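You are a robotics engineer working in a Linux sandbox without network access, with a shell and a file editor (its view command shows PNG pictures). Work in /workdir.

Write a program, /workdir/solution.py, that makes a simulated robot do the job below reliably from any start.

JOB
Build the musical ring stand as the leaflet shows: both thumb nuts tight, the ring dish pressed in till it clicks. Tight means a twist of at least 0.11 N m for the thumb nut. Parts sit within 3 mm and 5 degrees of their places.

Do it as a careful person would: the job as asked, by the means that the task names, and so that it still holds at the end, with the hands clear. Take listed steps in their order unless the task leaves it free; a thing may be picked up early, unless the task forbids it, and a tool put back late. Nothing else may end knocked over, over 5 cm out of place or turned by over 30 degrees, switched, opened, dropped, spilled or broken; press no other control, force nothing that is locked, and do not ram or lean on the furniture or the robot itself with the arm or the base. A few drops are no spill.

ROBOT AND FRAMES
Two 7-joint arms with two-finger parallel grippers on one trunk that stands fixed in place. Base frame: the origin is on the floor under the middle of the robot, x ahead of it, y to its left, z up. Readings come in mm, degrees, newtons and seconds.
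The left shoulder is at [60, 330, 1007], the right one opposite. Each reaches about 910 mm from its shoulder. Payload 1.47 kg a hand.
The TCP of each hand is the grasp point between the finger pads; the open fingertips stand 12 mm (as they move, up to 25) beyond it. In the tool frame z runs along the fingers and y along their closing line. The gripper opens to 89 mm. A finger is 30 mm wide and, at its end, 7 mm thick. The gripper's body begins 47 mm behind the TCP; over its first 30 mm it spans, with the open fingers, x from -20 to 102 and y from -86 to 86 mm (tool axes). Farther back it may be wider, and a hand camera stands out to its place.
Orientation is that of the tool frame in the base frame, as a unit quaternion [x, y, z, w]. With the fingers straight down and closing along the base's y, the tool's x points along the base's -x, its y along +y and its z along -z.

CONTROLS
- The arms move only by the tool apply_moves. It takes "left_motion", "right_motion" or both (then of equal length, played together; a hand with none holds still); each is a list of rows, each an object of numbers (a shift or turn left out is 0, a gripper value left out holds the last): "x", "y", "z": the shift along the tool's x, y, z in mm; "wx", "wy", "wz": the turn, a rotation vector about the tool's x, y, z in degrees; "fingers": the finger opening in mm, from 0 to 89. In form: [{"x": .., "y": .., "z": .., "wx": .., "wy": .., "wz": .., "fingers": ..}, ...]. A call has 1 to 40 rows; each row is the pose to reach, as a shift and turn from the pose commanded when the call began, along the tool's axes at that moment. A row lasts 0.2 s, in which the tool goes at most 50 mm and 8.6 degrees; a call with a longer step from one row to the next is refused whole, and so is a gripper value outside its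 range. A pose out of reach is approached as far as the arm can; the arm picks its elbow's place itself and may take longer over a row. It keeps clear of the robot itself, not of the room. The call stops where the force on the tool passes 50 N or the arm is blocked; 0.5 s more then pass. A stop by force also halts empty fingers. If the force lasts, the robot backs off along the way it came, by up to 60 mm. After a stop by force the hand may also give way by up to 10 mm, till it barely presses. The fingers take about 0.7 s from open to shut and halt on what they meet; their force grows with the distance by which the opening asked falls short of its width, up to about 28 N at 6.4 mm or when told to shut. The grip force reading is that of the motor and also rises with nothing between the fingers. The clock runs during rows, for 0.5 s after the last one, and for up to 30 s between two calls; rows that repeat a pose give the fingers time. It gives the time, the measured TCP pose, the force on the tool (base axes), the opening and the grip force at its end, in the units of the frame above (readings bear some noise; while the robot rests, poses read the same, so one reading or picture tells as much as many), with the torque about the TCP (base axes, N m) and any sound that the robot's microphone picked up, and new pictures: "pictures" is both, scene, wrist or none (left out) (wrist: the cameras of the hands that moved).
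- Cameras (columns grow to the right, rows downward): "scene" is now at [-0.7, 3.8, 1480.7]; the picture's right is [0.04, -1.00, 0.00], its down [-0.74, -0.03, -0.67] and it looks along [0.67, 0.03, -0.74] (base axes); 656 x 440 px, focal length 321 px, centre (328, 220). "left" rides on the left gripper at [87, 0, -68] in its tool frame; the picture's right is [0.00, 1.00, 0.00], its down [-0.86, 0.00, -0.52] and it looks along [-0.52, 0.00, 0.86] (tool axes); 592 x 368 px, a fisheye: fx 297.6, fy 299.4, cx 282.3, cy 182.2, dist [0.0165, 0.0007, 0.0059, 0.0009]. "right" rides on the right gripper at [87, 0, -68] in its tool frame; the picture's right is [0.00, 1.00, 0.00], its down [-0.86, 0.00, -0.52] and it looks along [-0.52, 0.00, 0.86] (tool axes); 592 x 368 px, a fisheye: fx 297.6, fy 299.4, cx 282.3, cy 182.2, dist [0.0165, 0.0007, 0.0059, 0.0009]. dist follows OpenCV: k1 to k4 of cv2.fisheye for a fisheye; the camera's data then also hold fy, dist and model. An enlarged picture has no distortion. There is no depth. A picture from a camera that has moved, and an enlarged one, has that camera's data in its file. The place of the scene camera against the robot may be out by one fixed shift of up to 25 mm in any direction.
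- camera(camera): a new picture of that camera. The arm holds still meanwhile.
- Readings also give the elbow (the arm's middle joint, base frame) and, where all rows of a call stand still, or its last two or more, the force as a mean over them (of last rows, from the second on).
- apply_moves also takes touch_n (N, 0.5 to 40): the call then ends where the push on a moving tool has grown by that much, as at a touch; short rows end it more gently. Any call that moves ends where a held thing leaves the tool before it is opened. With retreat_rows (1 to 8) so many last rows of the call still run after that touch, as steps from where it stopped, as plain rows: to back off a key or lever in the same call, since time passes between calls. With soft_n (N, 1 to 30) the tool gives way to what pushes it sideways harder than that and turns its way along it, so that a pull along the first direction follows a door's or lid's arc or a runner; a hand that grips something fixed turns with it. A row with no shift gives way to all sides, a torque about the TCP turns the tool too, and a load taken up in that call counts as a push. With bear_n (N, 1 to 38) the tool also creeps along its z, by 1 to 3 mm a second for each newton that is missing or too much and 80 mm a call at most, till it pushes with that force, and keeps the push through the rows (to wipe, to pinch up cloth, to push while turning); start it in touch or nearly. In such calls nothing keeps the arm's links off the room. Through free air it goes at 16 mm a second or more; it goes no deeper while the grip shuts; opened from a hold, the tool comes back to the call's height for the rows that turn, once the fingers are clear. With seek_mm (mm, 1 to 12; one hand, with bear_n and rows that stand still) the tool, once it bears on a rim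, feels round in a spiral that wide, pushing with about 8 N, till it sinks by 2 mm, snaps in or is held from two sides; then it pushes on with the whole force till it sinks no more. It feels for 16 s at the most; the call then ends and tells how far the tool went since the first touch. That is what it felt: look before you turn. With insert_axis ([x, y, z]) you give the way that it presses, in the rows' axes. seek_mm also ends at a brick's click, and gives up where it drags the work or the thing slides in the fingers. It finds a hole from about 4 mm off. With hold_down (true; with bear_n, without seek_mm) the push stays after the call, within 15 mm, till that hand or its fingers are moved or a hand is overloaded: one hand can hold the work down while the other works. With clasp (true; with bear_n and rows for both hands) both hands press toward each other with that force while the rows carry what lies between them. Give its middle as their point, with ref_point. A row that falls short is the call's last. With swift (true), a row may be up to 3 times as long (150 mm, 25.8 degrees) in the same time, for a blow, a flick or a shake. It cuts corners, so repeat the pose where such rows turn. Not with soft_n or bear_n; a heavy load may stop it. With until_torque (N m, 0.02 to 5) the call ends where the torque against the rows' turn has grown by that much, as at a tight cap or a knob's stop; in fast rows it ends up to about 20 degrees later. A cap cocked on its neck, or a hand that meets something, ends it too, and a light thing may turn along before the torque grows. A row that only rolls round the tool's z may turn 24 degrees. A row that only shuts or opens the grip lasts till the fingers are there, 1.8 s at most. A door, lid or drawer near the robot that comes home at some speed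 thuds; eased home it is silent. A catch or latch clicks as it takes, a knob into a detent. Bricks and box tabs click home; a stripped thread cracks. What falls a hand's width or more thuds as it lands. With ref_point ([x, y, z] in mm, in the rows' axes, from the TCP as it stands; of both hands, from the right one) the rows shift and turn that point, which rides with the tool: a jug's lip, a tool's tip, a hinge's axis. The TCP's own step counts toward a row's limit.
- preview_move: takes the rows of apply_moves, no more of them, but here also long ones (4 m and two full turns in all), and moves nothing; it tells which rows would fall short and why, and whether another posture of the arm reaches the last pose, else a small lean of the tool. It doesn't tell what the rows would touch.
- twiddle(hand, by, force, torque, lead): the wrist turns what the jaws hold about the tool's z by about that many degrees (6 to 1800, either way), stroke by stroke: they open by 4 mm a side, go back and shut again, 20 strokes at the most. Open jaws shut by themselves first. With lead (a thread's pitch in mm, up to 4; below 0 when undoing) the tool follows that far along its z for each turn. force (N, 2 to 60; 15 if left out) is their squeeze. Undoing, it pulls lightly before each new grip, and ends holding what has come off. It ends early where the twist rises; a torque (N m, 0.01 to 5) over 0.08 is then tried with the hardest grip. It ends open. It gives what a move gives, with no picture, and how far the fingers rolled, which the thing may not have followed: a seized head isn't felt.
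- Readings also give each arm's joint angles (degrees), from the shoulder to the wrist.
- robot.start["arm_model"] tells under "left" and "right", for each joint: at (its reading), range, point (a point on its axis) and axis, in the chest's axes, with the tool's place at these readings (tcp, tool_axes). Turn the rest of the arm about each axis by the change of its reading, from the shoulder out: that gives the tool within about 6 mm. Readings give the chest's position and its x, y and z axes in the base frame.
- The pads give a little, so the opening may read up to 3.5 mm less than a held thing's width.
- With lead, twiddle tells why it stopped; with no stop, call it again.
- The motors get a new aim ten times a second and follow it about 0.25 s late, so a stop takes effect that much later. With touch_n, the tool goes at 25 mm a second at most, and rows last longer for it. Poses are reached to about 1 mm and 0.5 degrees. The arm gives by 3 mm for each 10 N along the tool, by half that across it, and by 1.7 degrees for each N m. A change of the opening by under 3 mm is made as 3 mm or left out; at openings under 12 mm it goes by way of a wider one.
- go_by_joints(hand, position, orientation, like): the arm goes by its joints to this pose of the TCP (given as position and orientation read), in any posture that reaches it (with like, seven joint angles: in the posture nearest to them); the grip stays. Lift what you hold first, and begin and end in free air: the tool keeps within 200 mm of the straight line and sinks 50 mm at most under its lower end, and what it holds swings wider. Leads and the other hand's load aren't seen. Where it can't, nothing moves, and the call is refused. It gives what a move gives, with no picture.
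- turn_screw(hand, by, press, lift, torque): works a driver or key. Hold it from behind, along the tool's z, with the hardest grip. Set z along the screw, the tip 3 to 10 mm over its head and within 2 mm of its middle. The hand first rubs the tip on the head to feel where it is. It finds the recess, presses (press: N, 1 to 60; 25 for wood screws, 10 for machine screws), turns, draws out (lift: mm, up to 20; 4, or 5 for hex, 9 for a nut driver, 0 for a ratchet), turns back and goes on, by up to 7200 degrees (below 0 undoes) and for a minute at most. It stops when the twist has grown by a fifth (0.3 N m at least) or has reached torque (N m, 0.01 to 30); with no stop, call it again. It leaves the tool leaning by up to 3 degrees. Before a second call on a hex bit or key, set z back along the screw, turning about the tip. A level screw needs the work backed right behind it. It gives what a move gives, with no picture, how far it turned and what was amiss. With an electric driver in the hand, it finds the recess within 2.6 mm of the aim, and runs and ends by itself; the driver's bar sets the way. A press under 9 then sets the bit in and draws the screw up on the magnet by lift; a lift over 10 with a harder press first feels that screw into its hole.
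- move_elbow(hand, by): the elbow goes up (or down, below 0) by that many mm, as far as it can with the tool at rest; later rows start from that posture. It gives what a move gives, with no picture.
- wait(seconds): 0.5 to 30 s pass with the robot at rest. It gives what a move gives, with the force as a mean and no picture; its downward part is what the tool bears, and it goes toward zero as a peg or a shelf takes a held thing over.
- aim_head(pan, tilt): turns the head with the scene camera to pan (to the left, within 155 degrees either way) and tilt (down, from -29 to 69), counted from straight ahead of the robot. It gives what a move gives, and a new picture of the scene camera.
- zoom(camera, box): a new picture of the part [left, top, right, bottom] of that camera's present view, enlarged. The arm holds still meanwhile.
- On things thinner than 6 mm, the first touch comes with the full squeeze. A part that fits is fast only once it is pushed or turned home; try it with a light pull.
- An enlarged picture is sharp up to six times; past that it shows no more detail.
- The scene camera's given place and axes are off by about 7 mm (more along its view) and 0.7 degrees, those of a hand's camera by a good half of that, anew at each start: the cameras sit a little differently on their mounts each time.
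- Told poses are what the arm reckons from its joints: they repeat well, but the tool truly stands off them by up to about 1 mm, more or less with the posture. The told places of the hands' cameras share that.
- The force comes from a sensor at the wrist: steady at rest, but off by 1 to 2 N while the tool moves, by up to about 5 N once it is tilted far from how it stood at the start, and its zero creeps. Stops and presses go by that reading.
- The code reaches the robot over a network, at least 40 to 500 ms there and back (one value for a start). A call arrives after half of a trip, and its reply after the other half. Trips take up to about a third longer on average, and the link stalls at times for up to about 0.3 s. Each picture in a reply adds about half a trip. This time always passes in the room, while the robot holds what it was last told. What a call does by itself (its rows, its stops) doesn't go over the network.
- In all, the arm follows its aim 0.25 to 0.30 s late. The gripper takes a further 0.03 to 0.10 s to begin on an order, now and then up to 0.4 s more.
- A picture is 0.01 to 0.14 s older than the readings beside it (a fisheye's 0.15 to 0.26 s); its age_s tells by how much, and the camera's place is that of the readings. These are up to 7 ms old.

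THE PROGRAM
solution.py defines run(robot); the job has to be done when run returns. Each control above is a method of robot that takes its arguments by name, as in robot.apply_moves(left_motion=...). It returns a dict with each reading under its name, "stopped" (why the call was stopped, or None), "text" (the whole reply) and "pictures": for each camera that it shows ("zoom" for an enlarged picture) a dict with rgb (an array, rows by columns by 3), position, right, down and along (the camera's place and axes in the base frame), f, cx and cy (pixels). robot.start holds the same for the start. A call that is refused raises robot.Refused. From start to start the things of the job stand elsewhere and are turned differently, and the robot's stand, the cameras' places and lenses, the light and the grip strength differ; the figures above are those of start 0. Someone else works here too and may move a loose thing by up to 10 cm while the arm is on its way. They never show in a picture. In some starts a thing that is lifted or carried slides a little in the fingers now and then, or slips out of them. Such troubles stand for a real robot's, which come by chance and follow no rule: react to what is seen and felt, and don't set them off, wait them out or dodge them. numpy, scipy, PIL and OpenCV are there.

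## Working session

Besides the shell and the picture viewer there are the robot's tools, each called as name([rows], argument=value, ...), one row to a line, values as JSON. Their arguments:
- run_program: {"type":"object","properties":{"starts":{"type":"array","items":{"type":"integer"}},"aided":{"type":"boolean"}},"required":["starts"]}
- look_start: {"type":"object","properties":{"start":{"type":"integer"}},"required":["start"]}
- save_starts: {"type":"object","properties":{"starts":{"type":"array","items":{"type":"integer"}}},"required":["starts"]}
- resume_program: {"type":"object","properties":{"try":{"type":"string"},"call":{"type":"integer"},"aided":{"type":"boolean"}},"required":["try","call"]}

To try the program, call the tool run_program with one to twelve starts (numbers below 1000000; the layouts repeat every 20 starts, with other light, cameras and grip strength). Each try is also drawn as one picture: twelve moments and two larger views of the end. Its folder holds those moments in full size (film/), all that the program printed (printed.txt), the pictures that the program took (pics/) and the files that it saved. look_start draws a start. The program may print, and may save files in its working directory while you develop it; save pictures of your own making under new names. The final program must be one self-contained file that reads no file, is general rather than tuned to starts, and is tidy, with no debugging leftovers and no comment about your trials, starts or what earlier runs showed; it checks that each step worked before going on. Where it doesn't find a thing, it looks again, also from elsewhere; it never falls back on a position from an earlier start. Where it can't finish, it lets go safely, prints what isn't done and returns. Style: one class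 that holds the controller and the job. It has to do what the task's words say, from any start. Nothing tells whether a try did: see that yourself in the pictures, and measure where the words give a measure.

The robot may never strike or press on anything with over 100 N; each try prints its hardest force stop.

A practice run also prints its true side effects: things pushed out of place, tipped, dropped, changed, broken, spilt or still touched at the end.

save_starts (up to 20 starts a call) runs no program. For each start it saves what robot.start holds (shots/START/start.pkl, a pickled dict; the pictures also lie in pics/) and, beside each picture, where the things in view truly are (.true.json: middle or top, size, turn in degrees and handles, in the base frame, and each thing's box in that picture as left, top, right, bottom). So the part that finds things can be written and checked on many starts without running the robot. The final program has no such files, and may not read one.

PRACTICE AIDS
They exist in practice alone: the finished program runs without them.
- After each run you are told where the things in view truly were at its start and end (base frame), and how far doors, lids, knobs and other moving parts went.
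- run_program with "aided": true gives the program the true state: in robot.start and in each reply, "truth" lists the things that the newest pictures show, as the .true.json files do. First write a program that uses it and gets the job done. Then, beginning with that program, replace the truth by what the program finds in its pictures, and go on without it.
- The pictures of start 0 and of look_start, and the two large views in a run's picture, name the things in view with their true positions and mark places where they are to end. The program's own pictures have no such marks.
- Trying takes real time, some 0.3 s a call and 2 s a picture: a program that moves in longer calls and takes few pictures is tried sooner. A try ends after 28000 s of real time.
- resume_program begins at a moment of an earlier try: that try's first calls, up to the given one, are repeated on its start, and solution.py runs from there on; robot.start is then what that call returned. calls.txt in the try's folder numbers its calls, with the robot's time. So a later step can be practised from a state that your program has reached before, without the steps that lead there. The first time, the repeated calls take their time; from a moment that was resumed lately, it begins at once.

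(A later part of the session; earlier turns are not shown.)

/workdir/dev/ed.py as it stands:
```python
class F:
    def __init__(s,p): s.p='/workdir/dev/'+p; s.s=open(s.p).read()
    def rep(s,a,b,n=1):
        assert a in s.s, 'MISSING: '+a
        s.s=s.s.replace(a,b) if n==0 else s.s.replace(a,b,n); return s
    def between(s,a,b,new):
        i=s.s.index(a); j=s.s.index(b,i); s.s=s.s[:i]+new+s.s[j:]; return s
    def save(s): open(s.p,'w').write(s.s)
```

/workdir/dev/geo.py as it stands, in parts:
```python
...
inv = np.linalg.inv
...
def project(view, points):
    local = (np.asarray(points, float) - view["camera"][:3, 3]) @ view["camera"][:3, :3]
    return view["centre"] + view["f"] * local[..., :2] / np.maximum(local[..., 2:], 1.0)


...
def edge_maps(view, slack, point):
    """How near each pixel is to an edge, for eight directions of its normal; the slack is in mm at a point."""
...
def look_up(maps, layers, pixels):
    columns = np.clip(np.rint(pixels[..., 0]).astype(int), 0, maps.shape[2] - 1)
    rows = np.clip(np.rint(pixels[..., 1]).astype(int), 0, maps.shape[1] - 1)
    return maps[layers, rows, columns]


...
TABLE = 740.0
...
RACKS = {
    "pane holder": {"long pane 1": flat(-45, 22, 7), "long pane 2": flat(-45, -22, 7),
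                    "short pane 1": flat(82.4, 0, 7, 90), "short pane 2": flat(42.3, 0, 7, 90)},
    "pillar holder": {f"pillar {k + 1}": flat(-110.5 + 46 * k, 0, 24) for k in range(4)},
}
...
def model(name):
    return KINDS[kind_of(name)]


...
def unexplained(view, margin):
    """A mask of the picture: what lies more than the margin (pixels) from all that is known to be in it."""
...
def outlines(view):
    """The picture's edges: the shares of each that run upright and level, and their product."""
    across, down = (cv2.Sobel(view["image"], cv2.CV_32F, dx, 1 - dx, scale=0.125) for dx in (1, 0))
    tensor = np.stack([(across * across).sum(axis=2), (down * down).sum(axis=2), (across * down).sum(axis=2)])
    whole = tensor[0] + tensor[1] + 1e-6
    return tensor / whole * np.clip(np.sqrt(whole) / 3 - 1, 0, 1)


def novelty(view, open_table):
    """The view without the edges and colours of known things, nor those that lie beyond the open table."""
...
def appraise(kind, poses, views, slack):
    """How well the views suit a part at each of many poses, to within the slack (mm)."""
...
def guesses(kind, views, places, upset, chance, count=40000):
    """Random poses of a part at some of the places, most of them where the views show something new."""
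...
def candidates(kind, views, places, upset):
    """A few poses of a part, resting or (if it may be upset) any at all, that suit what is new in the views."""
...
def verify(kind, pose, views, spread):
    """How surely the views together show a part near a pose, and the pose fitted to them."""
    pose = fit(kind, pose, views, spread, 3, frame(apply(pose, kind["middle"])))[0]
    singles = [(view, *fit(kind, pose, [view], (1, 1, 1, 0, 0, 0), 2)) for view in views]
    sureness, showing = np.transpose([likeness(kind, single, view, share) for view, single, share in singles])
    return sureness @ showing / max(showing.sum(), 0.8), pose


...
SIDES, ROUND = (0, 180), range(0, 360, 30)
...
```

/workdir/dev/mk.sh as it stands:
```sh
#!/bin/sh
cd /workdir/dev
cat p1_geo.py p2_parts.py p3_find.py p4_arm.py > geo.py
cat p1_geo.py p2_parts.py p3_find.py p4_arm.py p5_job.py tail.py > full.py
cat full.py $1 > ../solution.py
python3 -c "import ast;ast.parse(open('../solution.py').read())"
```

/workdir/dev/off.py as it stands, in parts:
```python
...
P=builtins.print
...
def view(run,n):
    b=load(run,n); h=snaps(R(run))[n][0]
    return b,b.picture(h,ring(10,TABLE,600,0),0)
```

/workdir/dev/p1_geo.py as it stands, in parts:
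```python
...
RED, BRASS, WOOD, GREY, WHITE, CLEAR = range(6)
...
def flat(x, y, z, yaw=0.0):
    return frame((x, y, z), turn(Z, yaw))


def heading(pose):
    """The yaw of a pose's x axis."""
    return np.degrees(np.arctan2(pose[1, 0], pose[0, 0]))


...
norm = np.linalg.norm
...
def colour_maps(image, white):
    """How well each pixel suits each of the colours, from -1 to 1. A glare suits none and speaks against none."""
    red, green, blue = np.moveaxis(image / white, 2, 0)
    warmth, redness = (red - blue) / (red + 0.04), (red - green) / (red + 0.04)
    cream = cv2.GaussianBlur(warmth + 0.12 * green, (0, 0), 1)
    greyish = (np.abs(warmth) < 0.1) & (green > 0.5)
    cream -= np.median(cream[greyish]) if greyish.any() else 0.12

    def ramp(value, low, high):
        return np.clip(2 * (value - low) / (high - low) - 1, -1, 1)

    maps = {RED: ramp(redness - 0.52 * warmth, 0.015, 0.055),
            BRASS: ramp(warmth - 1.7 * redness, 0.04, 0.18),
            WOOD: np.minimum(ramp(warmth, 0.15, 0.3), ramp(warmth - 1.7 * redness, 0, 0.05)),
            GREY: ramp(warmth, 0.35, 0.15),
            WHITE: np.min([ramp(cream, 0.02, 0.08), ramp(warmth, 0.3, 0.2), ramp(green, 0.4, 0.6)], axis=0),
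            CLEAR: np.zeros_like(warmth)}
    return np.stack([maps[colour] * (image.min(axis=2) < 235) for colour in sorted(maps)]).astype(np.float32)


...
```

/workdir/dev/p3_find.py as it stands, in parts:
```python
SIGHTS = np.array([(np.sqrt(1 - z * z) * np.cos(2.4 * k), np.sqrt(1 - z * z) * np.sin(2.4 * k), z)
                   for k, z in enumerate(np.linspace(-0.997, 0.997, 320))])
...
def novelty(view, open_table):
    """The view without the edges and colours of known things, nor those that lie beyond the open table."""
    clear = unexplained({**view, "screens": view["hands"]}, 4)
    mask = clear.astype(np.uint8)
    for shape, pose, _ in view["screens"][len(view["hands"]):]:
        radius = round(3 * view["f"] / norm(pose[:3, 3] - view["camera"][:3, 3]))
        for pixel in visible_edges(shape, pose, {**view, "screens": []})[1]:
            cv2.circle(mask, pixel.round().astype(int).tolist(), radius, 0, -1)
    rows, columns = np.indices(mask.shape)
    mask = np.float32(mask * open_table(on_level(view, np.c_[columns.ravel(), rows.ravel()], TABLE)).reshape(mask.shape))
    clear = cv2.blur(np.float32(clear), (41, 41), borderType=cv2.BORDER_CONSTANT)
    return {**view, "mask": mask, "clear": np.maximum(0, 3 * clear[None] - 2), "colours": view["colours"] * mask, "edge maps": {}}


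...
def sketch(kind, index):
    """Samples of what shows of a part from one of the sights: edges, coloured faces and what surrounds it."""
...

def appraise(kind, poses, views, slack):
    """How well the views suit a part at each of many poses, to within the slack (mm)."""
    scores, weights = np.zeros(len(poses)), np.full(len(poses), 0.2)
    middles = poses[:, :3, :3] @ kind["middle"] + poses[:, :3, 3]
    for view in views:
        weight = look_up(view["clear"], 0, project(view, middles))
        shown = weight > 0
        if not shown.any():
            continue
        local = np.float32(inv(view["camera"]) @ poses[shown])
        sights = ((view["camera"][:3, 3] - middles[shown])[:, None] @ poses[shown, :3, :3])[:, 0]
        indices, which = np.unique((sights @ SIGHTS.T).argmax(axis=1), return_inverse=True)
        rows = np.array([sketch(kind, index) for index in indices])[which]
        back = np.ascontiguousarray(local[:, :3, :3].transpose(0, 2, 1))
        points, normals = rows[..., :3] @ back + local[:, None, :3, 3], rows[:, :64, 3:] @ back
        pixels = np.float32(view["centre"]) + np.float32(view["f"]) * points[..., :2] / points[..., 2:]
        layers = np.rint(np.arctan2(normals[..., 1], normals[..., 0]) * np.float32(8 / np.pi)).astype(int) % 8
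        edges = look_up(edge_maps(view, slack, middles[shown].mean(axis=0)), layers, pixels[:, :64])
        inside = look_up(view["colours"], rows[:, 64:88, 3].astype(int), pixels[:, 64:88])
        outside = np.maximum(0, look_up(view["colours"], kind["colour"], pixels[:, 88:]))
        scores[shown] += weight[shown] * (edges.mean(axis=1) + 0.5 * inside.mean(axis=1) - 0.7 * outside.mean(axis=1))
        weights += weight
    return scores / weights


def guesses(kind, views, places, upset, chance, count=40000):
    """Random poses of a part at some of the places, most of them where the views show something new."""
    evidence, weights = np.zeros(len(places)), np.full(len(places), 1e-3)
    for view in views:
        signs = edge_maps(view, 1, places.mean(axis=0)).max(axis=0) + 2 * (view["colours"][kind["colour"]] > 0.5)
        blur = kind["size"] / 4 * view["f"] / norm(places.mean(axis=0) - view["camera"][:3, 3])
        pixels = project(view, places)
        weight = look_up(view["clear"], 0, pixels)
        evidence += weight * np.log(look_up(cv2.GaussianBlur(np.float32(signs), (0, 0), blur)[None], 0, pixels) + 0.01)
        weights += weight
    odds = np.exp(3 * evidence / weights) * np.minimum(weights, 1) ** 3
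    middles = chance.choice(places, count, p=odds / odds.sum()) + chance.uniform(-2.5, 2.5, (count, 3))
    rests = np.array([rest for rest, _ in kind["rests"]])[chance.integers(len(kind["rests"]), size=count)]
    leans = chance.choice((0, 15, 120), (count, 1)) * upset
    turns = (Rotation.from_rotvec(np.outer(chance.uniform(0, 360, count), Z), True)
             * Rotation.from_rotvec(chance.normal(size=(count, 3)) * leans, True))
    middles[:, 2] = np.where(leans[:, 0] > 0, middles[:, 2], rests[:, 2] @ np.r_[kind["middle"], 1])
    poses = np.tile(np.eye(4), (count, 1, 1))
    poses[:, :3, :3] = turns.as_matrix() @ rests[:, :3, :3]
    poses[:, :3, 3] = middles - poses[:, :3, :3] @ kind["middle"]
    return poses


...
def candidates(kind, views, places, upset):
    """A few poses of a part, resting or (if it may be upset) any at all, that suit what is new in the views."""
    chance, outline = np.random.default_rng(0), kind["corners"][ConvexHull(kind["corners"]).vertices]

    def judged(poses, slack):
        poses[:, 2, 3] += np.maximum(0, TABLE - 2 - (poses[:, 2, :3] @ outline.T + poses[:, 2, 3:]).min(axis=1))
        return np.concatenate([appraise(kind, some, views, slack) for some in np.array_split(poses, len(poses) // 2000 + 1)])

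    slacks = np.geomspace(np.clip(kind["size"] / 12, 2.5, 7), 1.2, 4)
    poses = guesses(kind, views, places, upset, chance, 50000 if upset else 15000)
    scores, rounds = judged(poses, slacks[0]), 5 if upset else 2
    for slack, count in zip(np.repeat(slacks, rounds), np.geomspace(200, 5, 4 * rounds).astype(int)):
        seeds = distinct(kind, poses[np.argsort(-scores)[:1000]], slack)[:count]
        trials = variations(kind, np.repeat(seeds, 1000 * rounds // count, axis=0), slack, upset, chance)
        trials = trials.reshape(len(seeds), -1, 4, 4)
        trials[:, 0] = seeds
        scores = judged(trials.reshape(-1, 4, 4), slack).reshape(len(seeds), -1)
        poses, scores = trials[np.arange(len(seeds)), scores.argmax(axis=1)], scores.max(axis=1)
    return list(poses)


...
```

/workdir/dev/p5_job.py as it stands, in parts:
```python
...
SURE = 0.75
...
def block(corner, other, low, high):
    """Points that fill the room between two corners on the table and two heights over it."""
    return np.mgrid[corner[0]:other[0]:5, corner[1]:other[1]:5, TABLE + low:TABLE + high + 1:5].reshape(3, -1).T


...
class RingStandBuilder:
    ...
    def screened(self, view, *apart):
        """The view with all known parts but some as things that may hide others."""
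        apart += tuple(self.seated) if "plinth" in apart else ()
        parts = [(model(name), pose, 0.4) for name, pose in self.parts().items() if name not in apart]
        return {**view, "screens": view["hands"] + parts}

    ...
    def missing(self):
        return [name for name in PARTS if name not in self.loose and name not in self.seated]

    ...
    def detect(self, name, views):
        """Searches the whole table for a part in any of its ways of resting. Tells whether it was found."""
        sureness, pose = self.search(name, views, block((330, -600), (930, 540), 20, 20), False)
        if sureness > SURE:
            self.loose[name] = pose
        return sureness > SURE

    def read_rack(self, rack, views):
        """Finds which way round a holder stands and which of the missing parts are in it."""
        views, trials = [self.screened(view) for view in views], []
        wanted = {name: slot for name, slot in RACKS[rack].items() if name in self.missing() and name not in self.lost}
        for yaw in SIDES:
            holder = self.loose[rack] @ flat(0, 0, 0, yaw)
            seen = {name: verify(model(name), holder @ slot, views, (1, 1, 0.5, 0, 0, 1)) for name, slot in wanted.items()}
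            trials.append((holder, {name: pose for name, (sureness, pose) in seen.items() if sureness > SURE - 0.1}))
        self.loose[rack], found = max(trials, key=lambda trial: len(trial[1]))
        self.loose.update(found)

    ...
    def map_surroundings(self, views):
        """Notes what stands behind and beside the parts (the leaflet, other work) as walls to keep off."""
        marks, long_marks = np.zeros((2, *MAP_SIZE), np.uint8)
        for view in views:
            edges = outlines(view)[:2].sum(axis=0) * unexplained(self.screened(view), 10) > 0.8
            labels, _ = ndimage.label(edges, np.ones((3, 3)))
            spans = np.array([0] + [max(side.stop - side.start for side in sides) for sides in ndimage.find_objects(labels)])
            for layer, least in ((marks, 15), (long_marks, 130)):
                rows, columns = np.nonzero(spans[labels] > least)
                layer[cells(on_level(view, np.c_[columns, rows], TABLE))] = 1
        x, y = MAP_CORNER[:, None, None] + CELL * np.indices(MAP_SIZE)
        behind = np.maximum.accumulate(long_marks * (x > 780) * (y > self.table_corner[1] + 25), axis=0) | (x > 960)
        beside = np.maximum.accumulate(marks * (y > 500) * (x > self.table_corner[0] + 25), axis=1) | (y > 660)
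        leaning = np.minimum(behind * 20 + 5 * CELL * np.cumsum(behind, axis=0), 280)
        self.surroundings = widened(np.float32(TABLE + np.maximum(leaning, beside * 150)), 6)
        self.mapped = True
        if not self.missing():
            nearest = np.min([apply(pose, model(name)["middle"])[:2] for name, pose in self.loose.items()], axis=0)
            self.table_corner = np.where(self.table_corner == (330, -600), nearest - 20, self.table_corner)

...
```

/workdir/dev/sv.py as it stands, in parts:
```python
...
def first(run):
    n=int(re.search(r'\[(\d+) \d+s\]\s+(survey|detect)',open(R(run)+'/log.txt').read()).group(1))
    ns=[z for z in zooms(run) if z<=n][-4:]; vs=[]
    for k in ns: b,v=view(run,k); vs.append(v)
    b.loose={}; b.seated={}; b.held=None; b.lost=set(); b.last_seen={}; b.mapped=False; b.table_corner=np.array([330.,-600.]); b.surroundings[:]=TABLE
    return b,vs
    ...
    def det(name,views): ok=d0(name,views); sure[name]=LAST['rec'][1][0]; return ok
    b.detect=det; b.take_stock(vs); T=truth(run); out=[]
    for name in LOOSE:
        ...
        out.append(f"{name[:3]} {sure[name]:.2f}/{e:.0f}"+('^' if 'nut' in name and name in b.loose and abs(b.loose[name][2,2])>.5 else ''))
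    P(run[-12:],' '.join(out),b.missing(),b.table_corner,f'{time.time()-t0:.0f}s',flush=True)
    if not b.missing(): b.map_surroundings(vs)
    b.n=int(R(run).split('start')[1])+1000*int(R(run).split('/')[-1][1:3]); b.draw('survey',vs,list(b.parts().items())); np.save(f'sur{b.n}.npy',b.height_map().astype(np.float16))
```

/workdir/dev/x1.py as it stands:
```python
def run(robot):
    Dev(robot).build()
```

View /tmp/m.png

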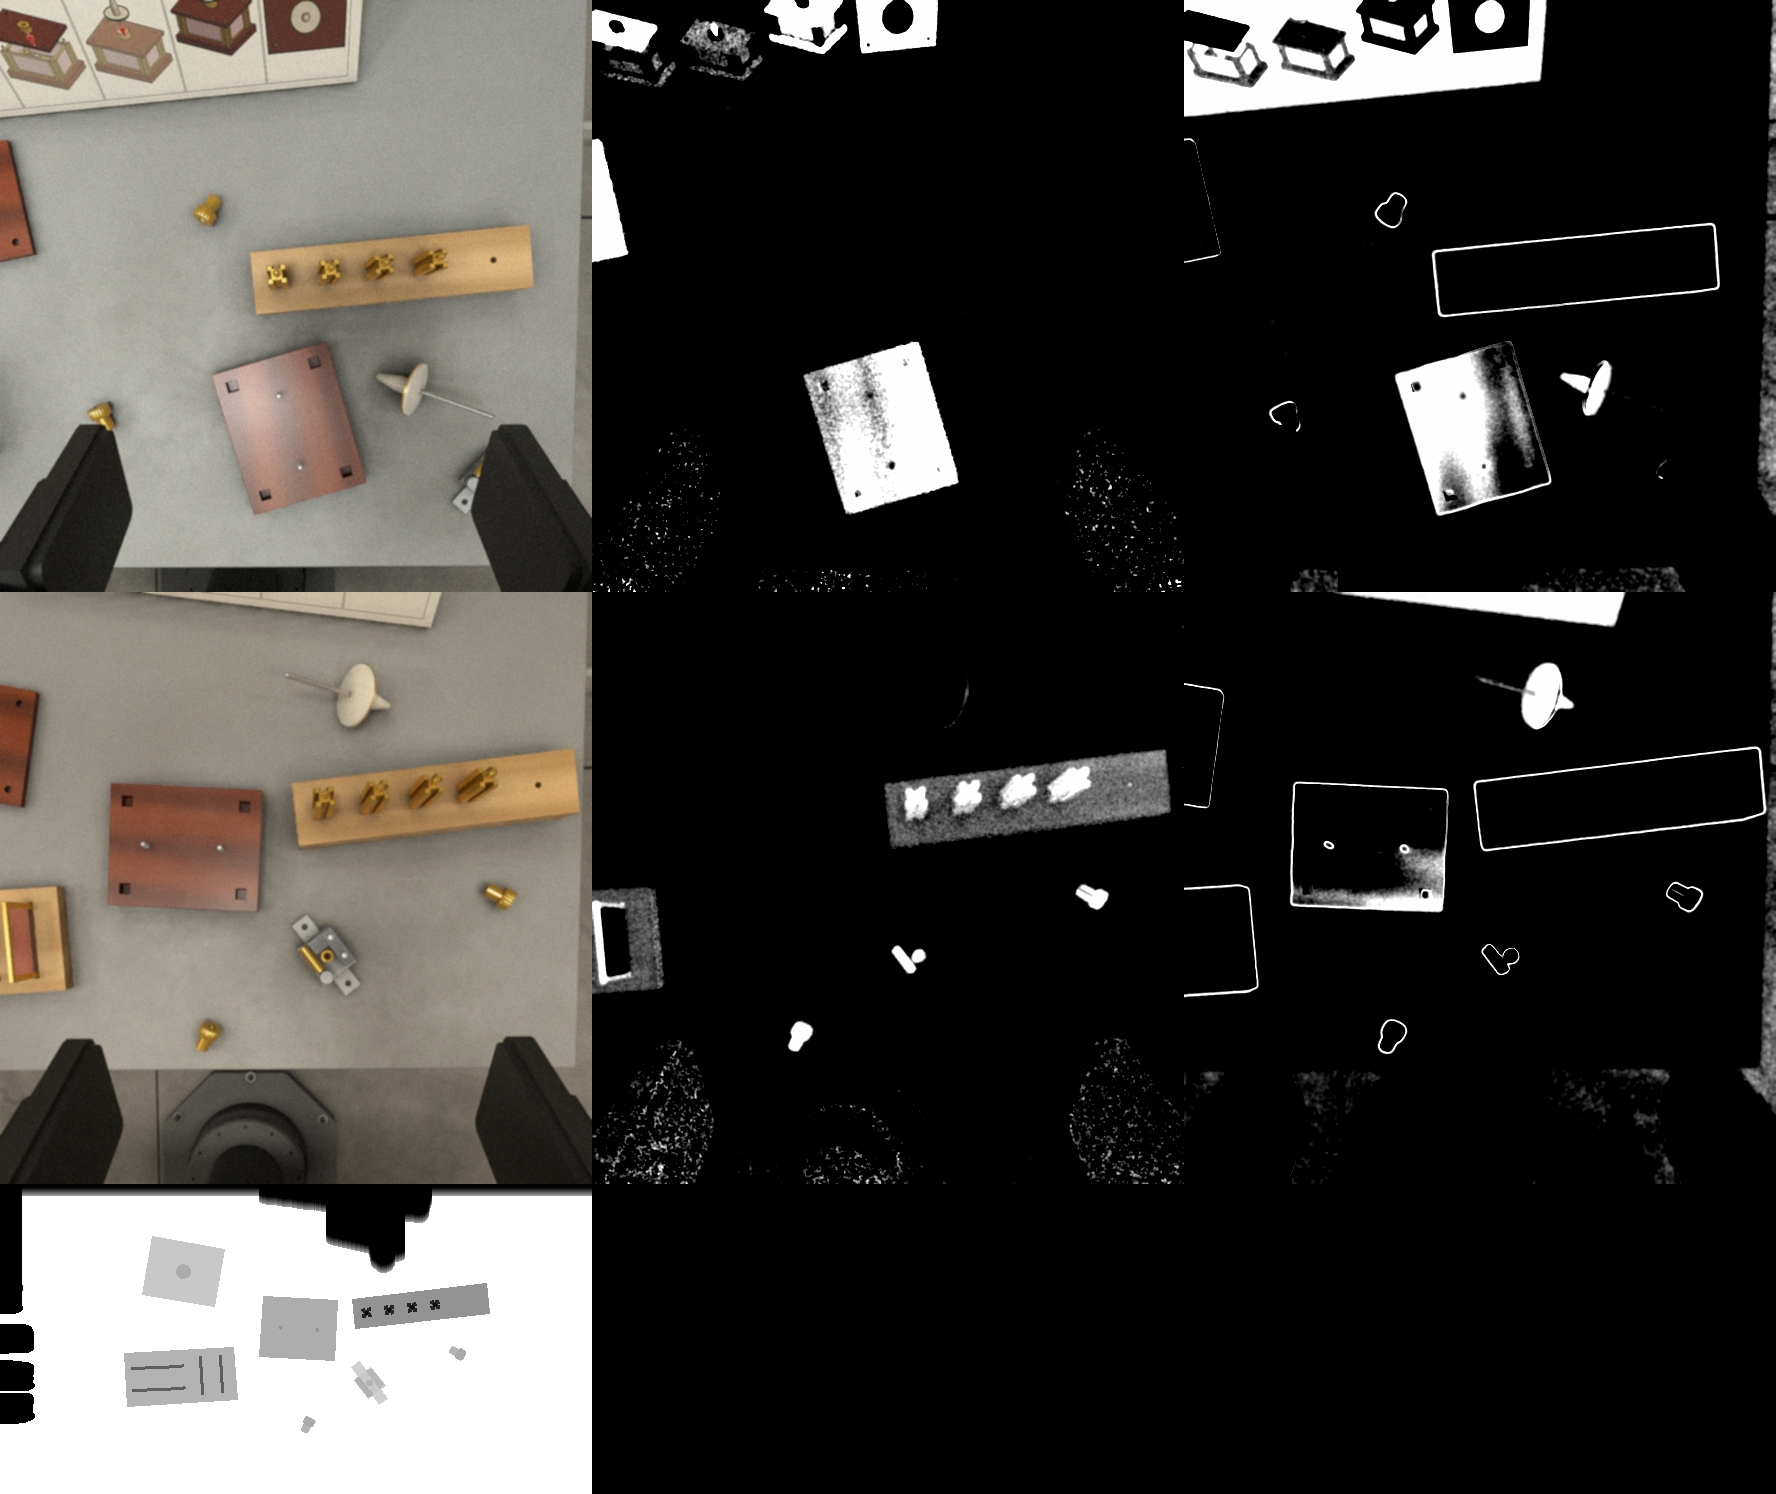

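```bash
cd /workdir/dev; python3 - <<'E'
from ed import F
f=F('p1_geo.py')
f.rep('''    maps = {RED: ramp(redness - 0.52 * warmth, 0.015, 0.055),''','''    reddish = ramp(redness - 0.52 * warmth, 0.015, 0.055)
    maps = {RED: reddish,''')
f.rep("ramp(green, 0.4, 0.6)], axis=0)","ramp(green, 0.4, 0.6), -reddish], axis=0)").save()
f=F('p5_job.py')
f.rep('''            edges = outlines(view)[:2].sum(axis=0) * unexplained(self.screened(view), 10) > 0.8
            labels, _ = ndimage.label(edges, np.ones((3, 3)))''','''            signs = (outlines(view)[:2].sum(axis=0) > 0.8) | ndimage.binary_erosion(view["colours"][WHITE] > 0.5, iterations=2)
            labels, _ = ndimage.label(signs & unexplained(self.screened(view), 10), np.ones((3, 3)))''')
f.rep("(long_marks, 130)","(long_marks, 190)").save()
E
sh mk.sh x1.py; cat > /tmp/t7.py <<'E'
import sys; sys.path.insert(0,'/workdir/dev')
from sv import *
b,vs=first('029_start104'); k=model('plinth'); vs=[b.screened(v) for v in vs]; fr=[novelty(v,b.open_table) for v in vs]
places=block((330,-600),(930,540),20,20)
g=guesses(k,fr,places,False,np.random.default_rng(0),15000); P('near truth',(norm(g[:,:2,3]-(515,-118),axis=1)<30).mean(),'near cover',(norm(g[:,:2,3]-(736,225),axis=1)<30).mean())
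c=candidates(k,fr,places,False); T=np.array([flat(515,-118,TABLE,-164)]+c)
for p in T: P(p[:3,3],round(heading(p)),[round(float(appraise(k,p[None],fr,s)[0]),2) for s in (7,1.2)],[round(float(appraise(k,p[None],[v],2)[0]),2) for v in fr],round(verify(k,p,vs,(3,3,.5,0,0,4))[0],2))
for n in ['long pane 1','long pane 2','short pane 1','short pane 2']:
    b.loose={}; b.detect('pane holder',vs)
    for yaw in SIDES: P(n,yaw,round(verify(model(n),b.loose['pane holder']@flat(0,0,0,yaw)@RACKS['pane holder'][n],[b.screened(v) for v in vs],(1,1,.5,0,0,1))[0],2),end=' | ')
E
python3 /tmp/t7.py
```

```text
near truth 0.07066666666666667 near cover 0.1164
[ 515. -118.  740.] -164 [0.77, 0.73] [0.61, 0.0, 0.92, 0.27] 1.19
[732.53 223.69 740.  ] -80 [0.99, 0.86] [0.72, 0.85, 0.0, 0.0] 0.77
[736.51 223.38 740.  ] 102 [0.99, 0.84] [0.72, 0.8, 0.0, 0.0] 0.76
[732.74 222.55 740.  ] -80 [0.99, 0.85] [0.74, 0.81, 0.0, 0.0] 0.73
[735.83 225.47 740.  ] 101 [0.98, 0.82] [0.7, 0.79, 0.0, 0.0] 0.75
[737.16 222.65 740.  ] 102 [0.97, 0.82] [0.71, 0.77, 0.0, 0.0] 0.7
long pane 1 0 0.01 | long pane 1 180 0.62 | long pane 2 0 0.04 | long pane 2 180 0.49 | short pane 1 0 -0.11 | short pane 1 180 0.93 | short pane 2 0 -0.11 | short pane 2 180 0.5 | 
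```

```bash
cd /workdir/dev; python3 - <<'E'
from ed import F
f=F('p3_find.py')
f.rep('''    clear = cv2.blur(np.float32(clear), (41, 41), borderType=cv2.BORDER_CONSTANT)
    return {**view, "mask": mask, "clear": np.maximum(0, 3 * clear[None] - 2), "colours"''','''    clear = np.pad(np.float32(clear[2:-2, 2:-2]), 2)[None]
    return {**view, "mask": mask, "clear": clear, "colours"''')
f.between("def appraise(","def guesses(",'''def appraise(kind, poses, views, slack):
    """How well the views suit a part at each of many poses, to within the slack (mm)."""
    sums, counts = np.zeros((2, len(poses), 112), np.float32)
    middles = poses[:, :3, :3] @ kind["middle"] + poses[:, :3, 3]
    for view in views:
        shown = (np.abs(project(view, middles) - view["centre"]) < view["centre"] + 30).all(axis=1)
        if not shown.any():
            continue
        local = np.float32(inv(view["camera"]) @ poses[shown])
        sights = ((view["camera"][:3, 3] - middles[shown])[:, None] @ poses[shown, :3, :3])[:, 0]
        indices, which = np.unique((sights @ SIGHTS.T).argmax(axis=1), return_inverse=True)
        rows = np.array([sketch(kind, index) for index in indices])[which]
        back = np.ascontiguousarray(local[:, :3, :3].transpose(0, 2, 1))
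        points, normals = rows[..., :3] @ back + local[:, None, :3, 3], rows[:, :64, 3:] @ back
        pixels = np.float32(view["centre"]) + np.float32(view["f"]) * points[..., :2] / points[..., 2:]
        layers = np.rint(np.arctan2(normals[..., 1], normals[..., 0]) * np.float32(8 / np.pi)).astype(int) % 8
        edges = look_up(edge_maps(view, slack, middles[shown].mean(axis=0)), layers, pixels[:, :64])
        inside = look_up(view["colours"], rows[:, 64:88, 3].astype(int), pixels[:, 64:88])
        outside = np.maximum(0, look_up(view["colours"], kind["colour"], pixels[:, 88:]))
        clear = look_up(view["clear"], 0, pixels)
        sums[shown] += np.hstack([edges, 0.5 * inside, -0.7 * outside]) * clear
        counts[shown] += clear
    return (np.add.reduceat(sums, (0, 64, 88), axis=1) / (np.add.reduceat(counts, (0, 64, 88), axis=1) + (24, 9, 9))).sum(axis=1)


''')
f.rep("[:1000]], slack)[:count]","[:1000]], kind[\"size\"] / 6)[:count]")
f.save()
f=F('sv.py')
f.rep("    b.detect=det;","    _v=full.verify; rack=[]\n    def ver(k,p,v,sp):\n        r=_v(k,p,v,sp)\n        if sp==(1, 1, 0.5, 0, 0, 1): rack.append(round(r[0]*10))\n        return r\n    full.verify=ver; b.detect=det;").rep("b.missing(),b.table_corner,","b.missing(),b.table_corner,*rack,").rep("    if not b.missing()","    full.verify=_v\n    if not b.missing()").save()
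f=F('p5_job.py'); f.rep("sureness > SURE - 0.1}","sureness > 0.35}").save()
E
sh mk.sh x1.py; export OPENBLAS_NUM_THREADS=1; (python3 sv.py 029_start10{1,2,3,4,5,6,8,9} 028_start{17,2} >/tmp/a.txt 2>&1 & python3 sv.py 025_start{0,3,5,7,8,10} 026_start18 028_start{4,7,9} > /tmp/b.txt 2>&1; wait); cat /tmp/a.txt /tmp/b.txt
```

```text
029_start101 pli 1.36/2 cov 1.36/2 pan 1.10/2 pil 1.38/1002 mov 1.26/2 nut 1.23/1 nut 1.19/1 dis 1.13/3 [] [ 364. -316.] 8 8 11 9 0 -2 -2 0 0 1 9 8 12 12 11 13 26s
029_start102 pli 1.30/2 cov 1.35/2 pan 1.10/1 pil 1.29/0 mov 1.01/1 nut 1.01/0 nut 0.98/1 dis 1.02/2 [] [ 414. -416.] 0 2 -1 -1 8 10 11 11 12 10 11 11 0 1 6 6 23s
029_start103 pli 1.29/2 cov 1.29/3 pan 1.22/3 pil 1.32/2 mov 1.19/3 nut 1.18/1 nut 1.14/2 dis 1.18/2 [] [ 414. -416.] 1 2 0 1 10 8 11 10 -1 -1 6 6 12 11 11 12 23s
029_start104 pli 1.19/1 cov 1.32/2 pan 1.11/2 pil 1.31/3 mov 1.10/2 nut 1.06/2 nut 1.06/3 dis 1.00/3 [] [ 366. -418.] 0 0 -1 -1 6 5 9 5 11 10 11 11 -1 0 6 6 26s
029_start105 pli 1.30/1 cov 1.28/1 pan 1.25/1 pil 1.33/0 mov 1.08/0 nut 1.09/1 nut 0.97/1 dis 0.90/2 [] [ 464. -416.] 2 2 0 1 12 10 10 10 0 0 5 5 11 11 12 11 25s
029_start106 pli 1.33/1 cov 1.37/1 pan 1.13/1 pil 1.39/988 mov 1.17/2 nut 1.20/1 nut 1.17/2 dis 1.20/0 [] [ 330. -418.] 9 10 10 10 1 0 -2 -1 -2 -1 8 8 12 11 12 12 23s
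029_start108 pli 1.36/1 cov 1.37/1 pan 1.19/2 pil 1.36/1050 mov 1.09/2 nut 1.18/2 nut 1.17/2 dis 0.32/-1 ['dish'] [ 414. -316.] 1 1 -1 -1 9 9 10 7 12 12 12 12 0 0 7 9 25s
029_start109 pli 1.36/2 cov 1.34/1 pan 1.13/2 pil 1.36/1041 mov 1.17/2 nut 1.22/2 nut 1.12/2 dis 1.07/3 [] [ 364. -464.] 0 1 0 -1 7 7 11 10 11 12 12 12 -1 0 6 6 25s
028_start17 pli 1.36/1 cov 1.35/2 pan 1.12/1 pil 1.27/999 mov 1.06/2 nut 1.21/1 nut 1.06/2 dis 1.13/4 [] [ 364. -418.] 1 0 0 0 6 9 11 8 11 12 13 13 0 -1 7 7 25s
028_start2 pli 1.34/1 cov 1.36/1 pan 1.10/1 pil 1.37/1 mov 1.16/1 nut 1.18/1 nut 1.11/1 dis 1.09/2 [] [ 414. -418.] 1 1 0 0 8 11 12 11 13 12 11 12 0 1 7 7 24s
025_start0 pli 1.37/2 cov 1.35/1 pan 1.35/1 pil 1.35/1068 mov 1.19/2 nut 1.21/1 nut 1.15/1 dis 1.10/1 [] [ 414. -316.] 0 2 1 0 12 11 8 6 12 12 12 11 0 0 5 9 27s
025_start3 pli 1.29/2 cov 1.35/2 pan 1.23/2 pil 1.33/1 mov 1.19/1 nut 1.13/1 nut 1.01/2 dis 1.13/0 [] [ 416. -416.] 1 2 0 1 11 8 11 10 -1 0 5 6 12 11 11 12 24s
025_start5 pli 1.31/1 cov 1.30/1 pan 1.29/1 pil 1.32/1 mov 1.16/1 nut 1.18/0 nut 1.16/1 dis 0.99/2 [] [ 464. -416.] 2 2 1 2 13 12 10 9 0 0 6 8 12 12 12 12 23s
025_start7 pli 1.34/1 cov 1.36/1 pan 1.31/1 pil 1.35/1 mov 1.22/2 nut 1.19/1 nut 1.09/1 dis 1.12/3 [] [ 464. -466.] 2 3 2 1 13 11 11 11 12 12 11 11 1 1 7 6 26s
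025_start8 pli 1.38/1 cov 1.37/1 pan 1.19/1 pil 1.34/1049 mov 1.16/1 nut 1.19/1 nut 1.16/2 dis 0.28/-1 ['dish'] [ 414. -318.] 1 1 0 -1 9 8 11 8 12 12 12 12 -1 -1 8 7 26s
025_start10 pli 1.33/1 cov 1.32/2 pan 1.24/2 pil 1.37/1099 mov 1.22/1 nut 1.17/2 nut 1.12/1 dis 1.06/2 [] [ 464. -466.] 5 5 11 11 1 1 -1 -1 13 12 12 12 1 1 6 6 24s
026_start18 pli 1.22/1 cov 1.34/2 pan 1.15/1 pil 1.37/1029 mov 1.12/1 nut 1.17/2 nut 1.12/1 dis 1.12/0 [] [ 364. -366.] 8 8 10 7 0 0 -1 -2 12 11 12 12 -1 -1 6 8 25s
028_start4 pli 1.26/0 cov 1.33/1 pan 1.12/0 pil 1.37/2 mov 1.26/2 nut 1.18/1 nut 1.13/2 dis 1.10/2 [] [ 364. -418.] 0 0 -2 -1 6 5 9 6 12 12 11 13 0 -1 6 7 25s
028_start7 pli 1.34/1 cov 1.36/1 pan 1.31/1 pil 1.36/1 mov 1.22/2 nut 1.21/1 nut 1.16/1 dis 1.16/3 [] [ 464. -466.] 2 3 2 1 13 12 11 11 12 12 11 11 1 1 7 7 25s
028_start9 pli 1.32/2 cov 1.35/0 pan 0.86/6 pil 1.36/1042 mov 1.19/2 nut 1.19/2 nut 1.11/1 dis 1.09/3 [] [ 364. -466.] 7 5 8 6 2 3 1 -1 11 12 12 12 -1 0 6 6 24s
```

```bash
cd /workdir; ls; wc -l dev/p*.py dev/tail.py solution.py
```

```text
dev
log.txt
pics
runs
shots
solution.py
start0
   322 dev/p1_geo.py
   112 dev/p2_parts.py
   227 dev/p3_find.py
   250 dev/p4_arm.py
   871 dev/p5_job.py
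   143 dev/tail.py
  1927 solution.py
  3852 total
```

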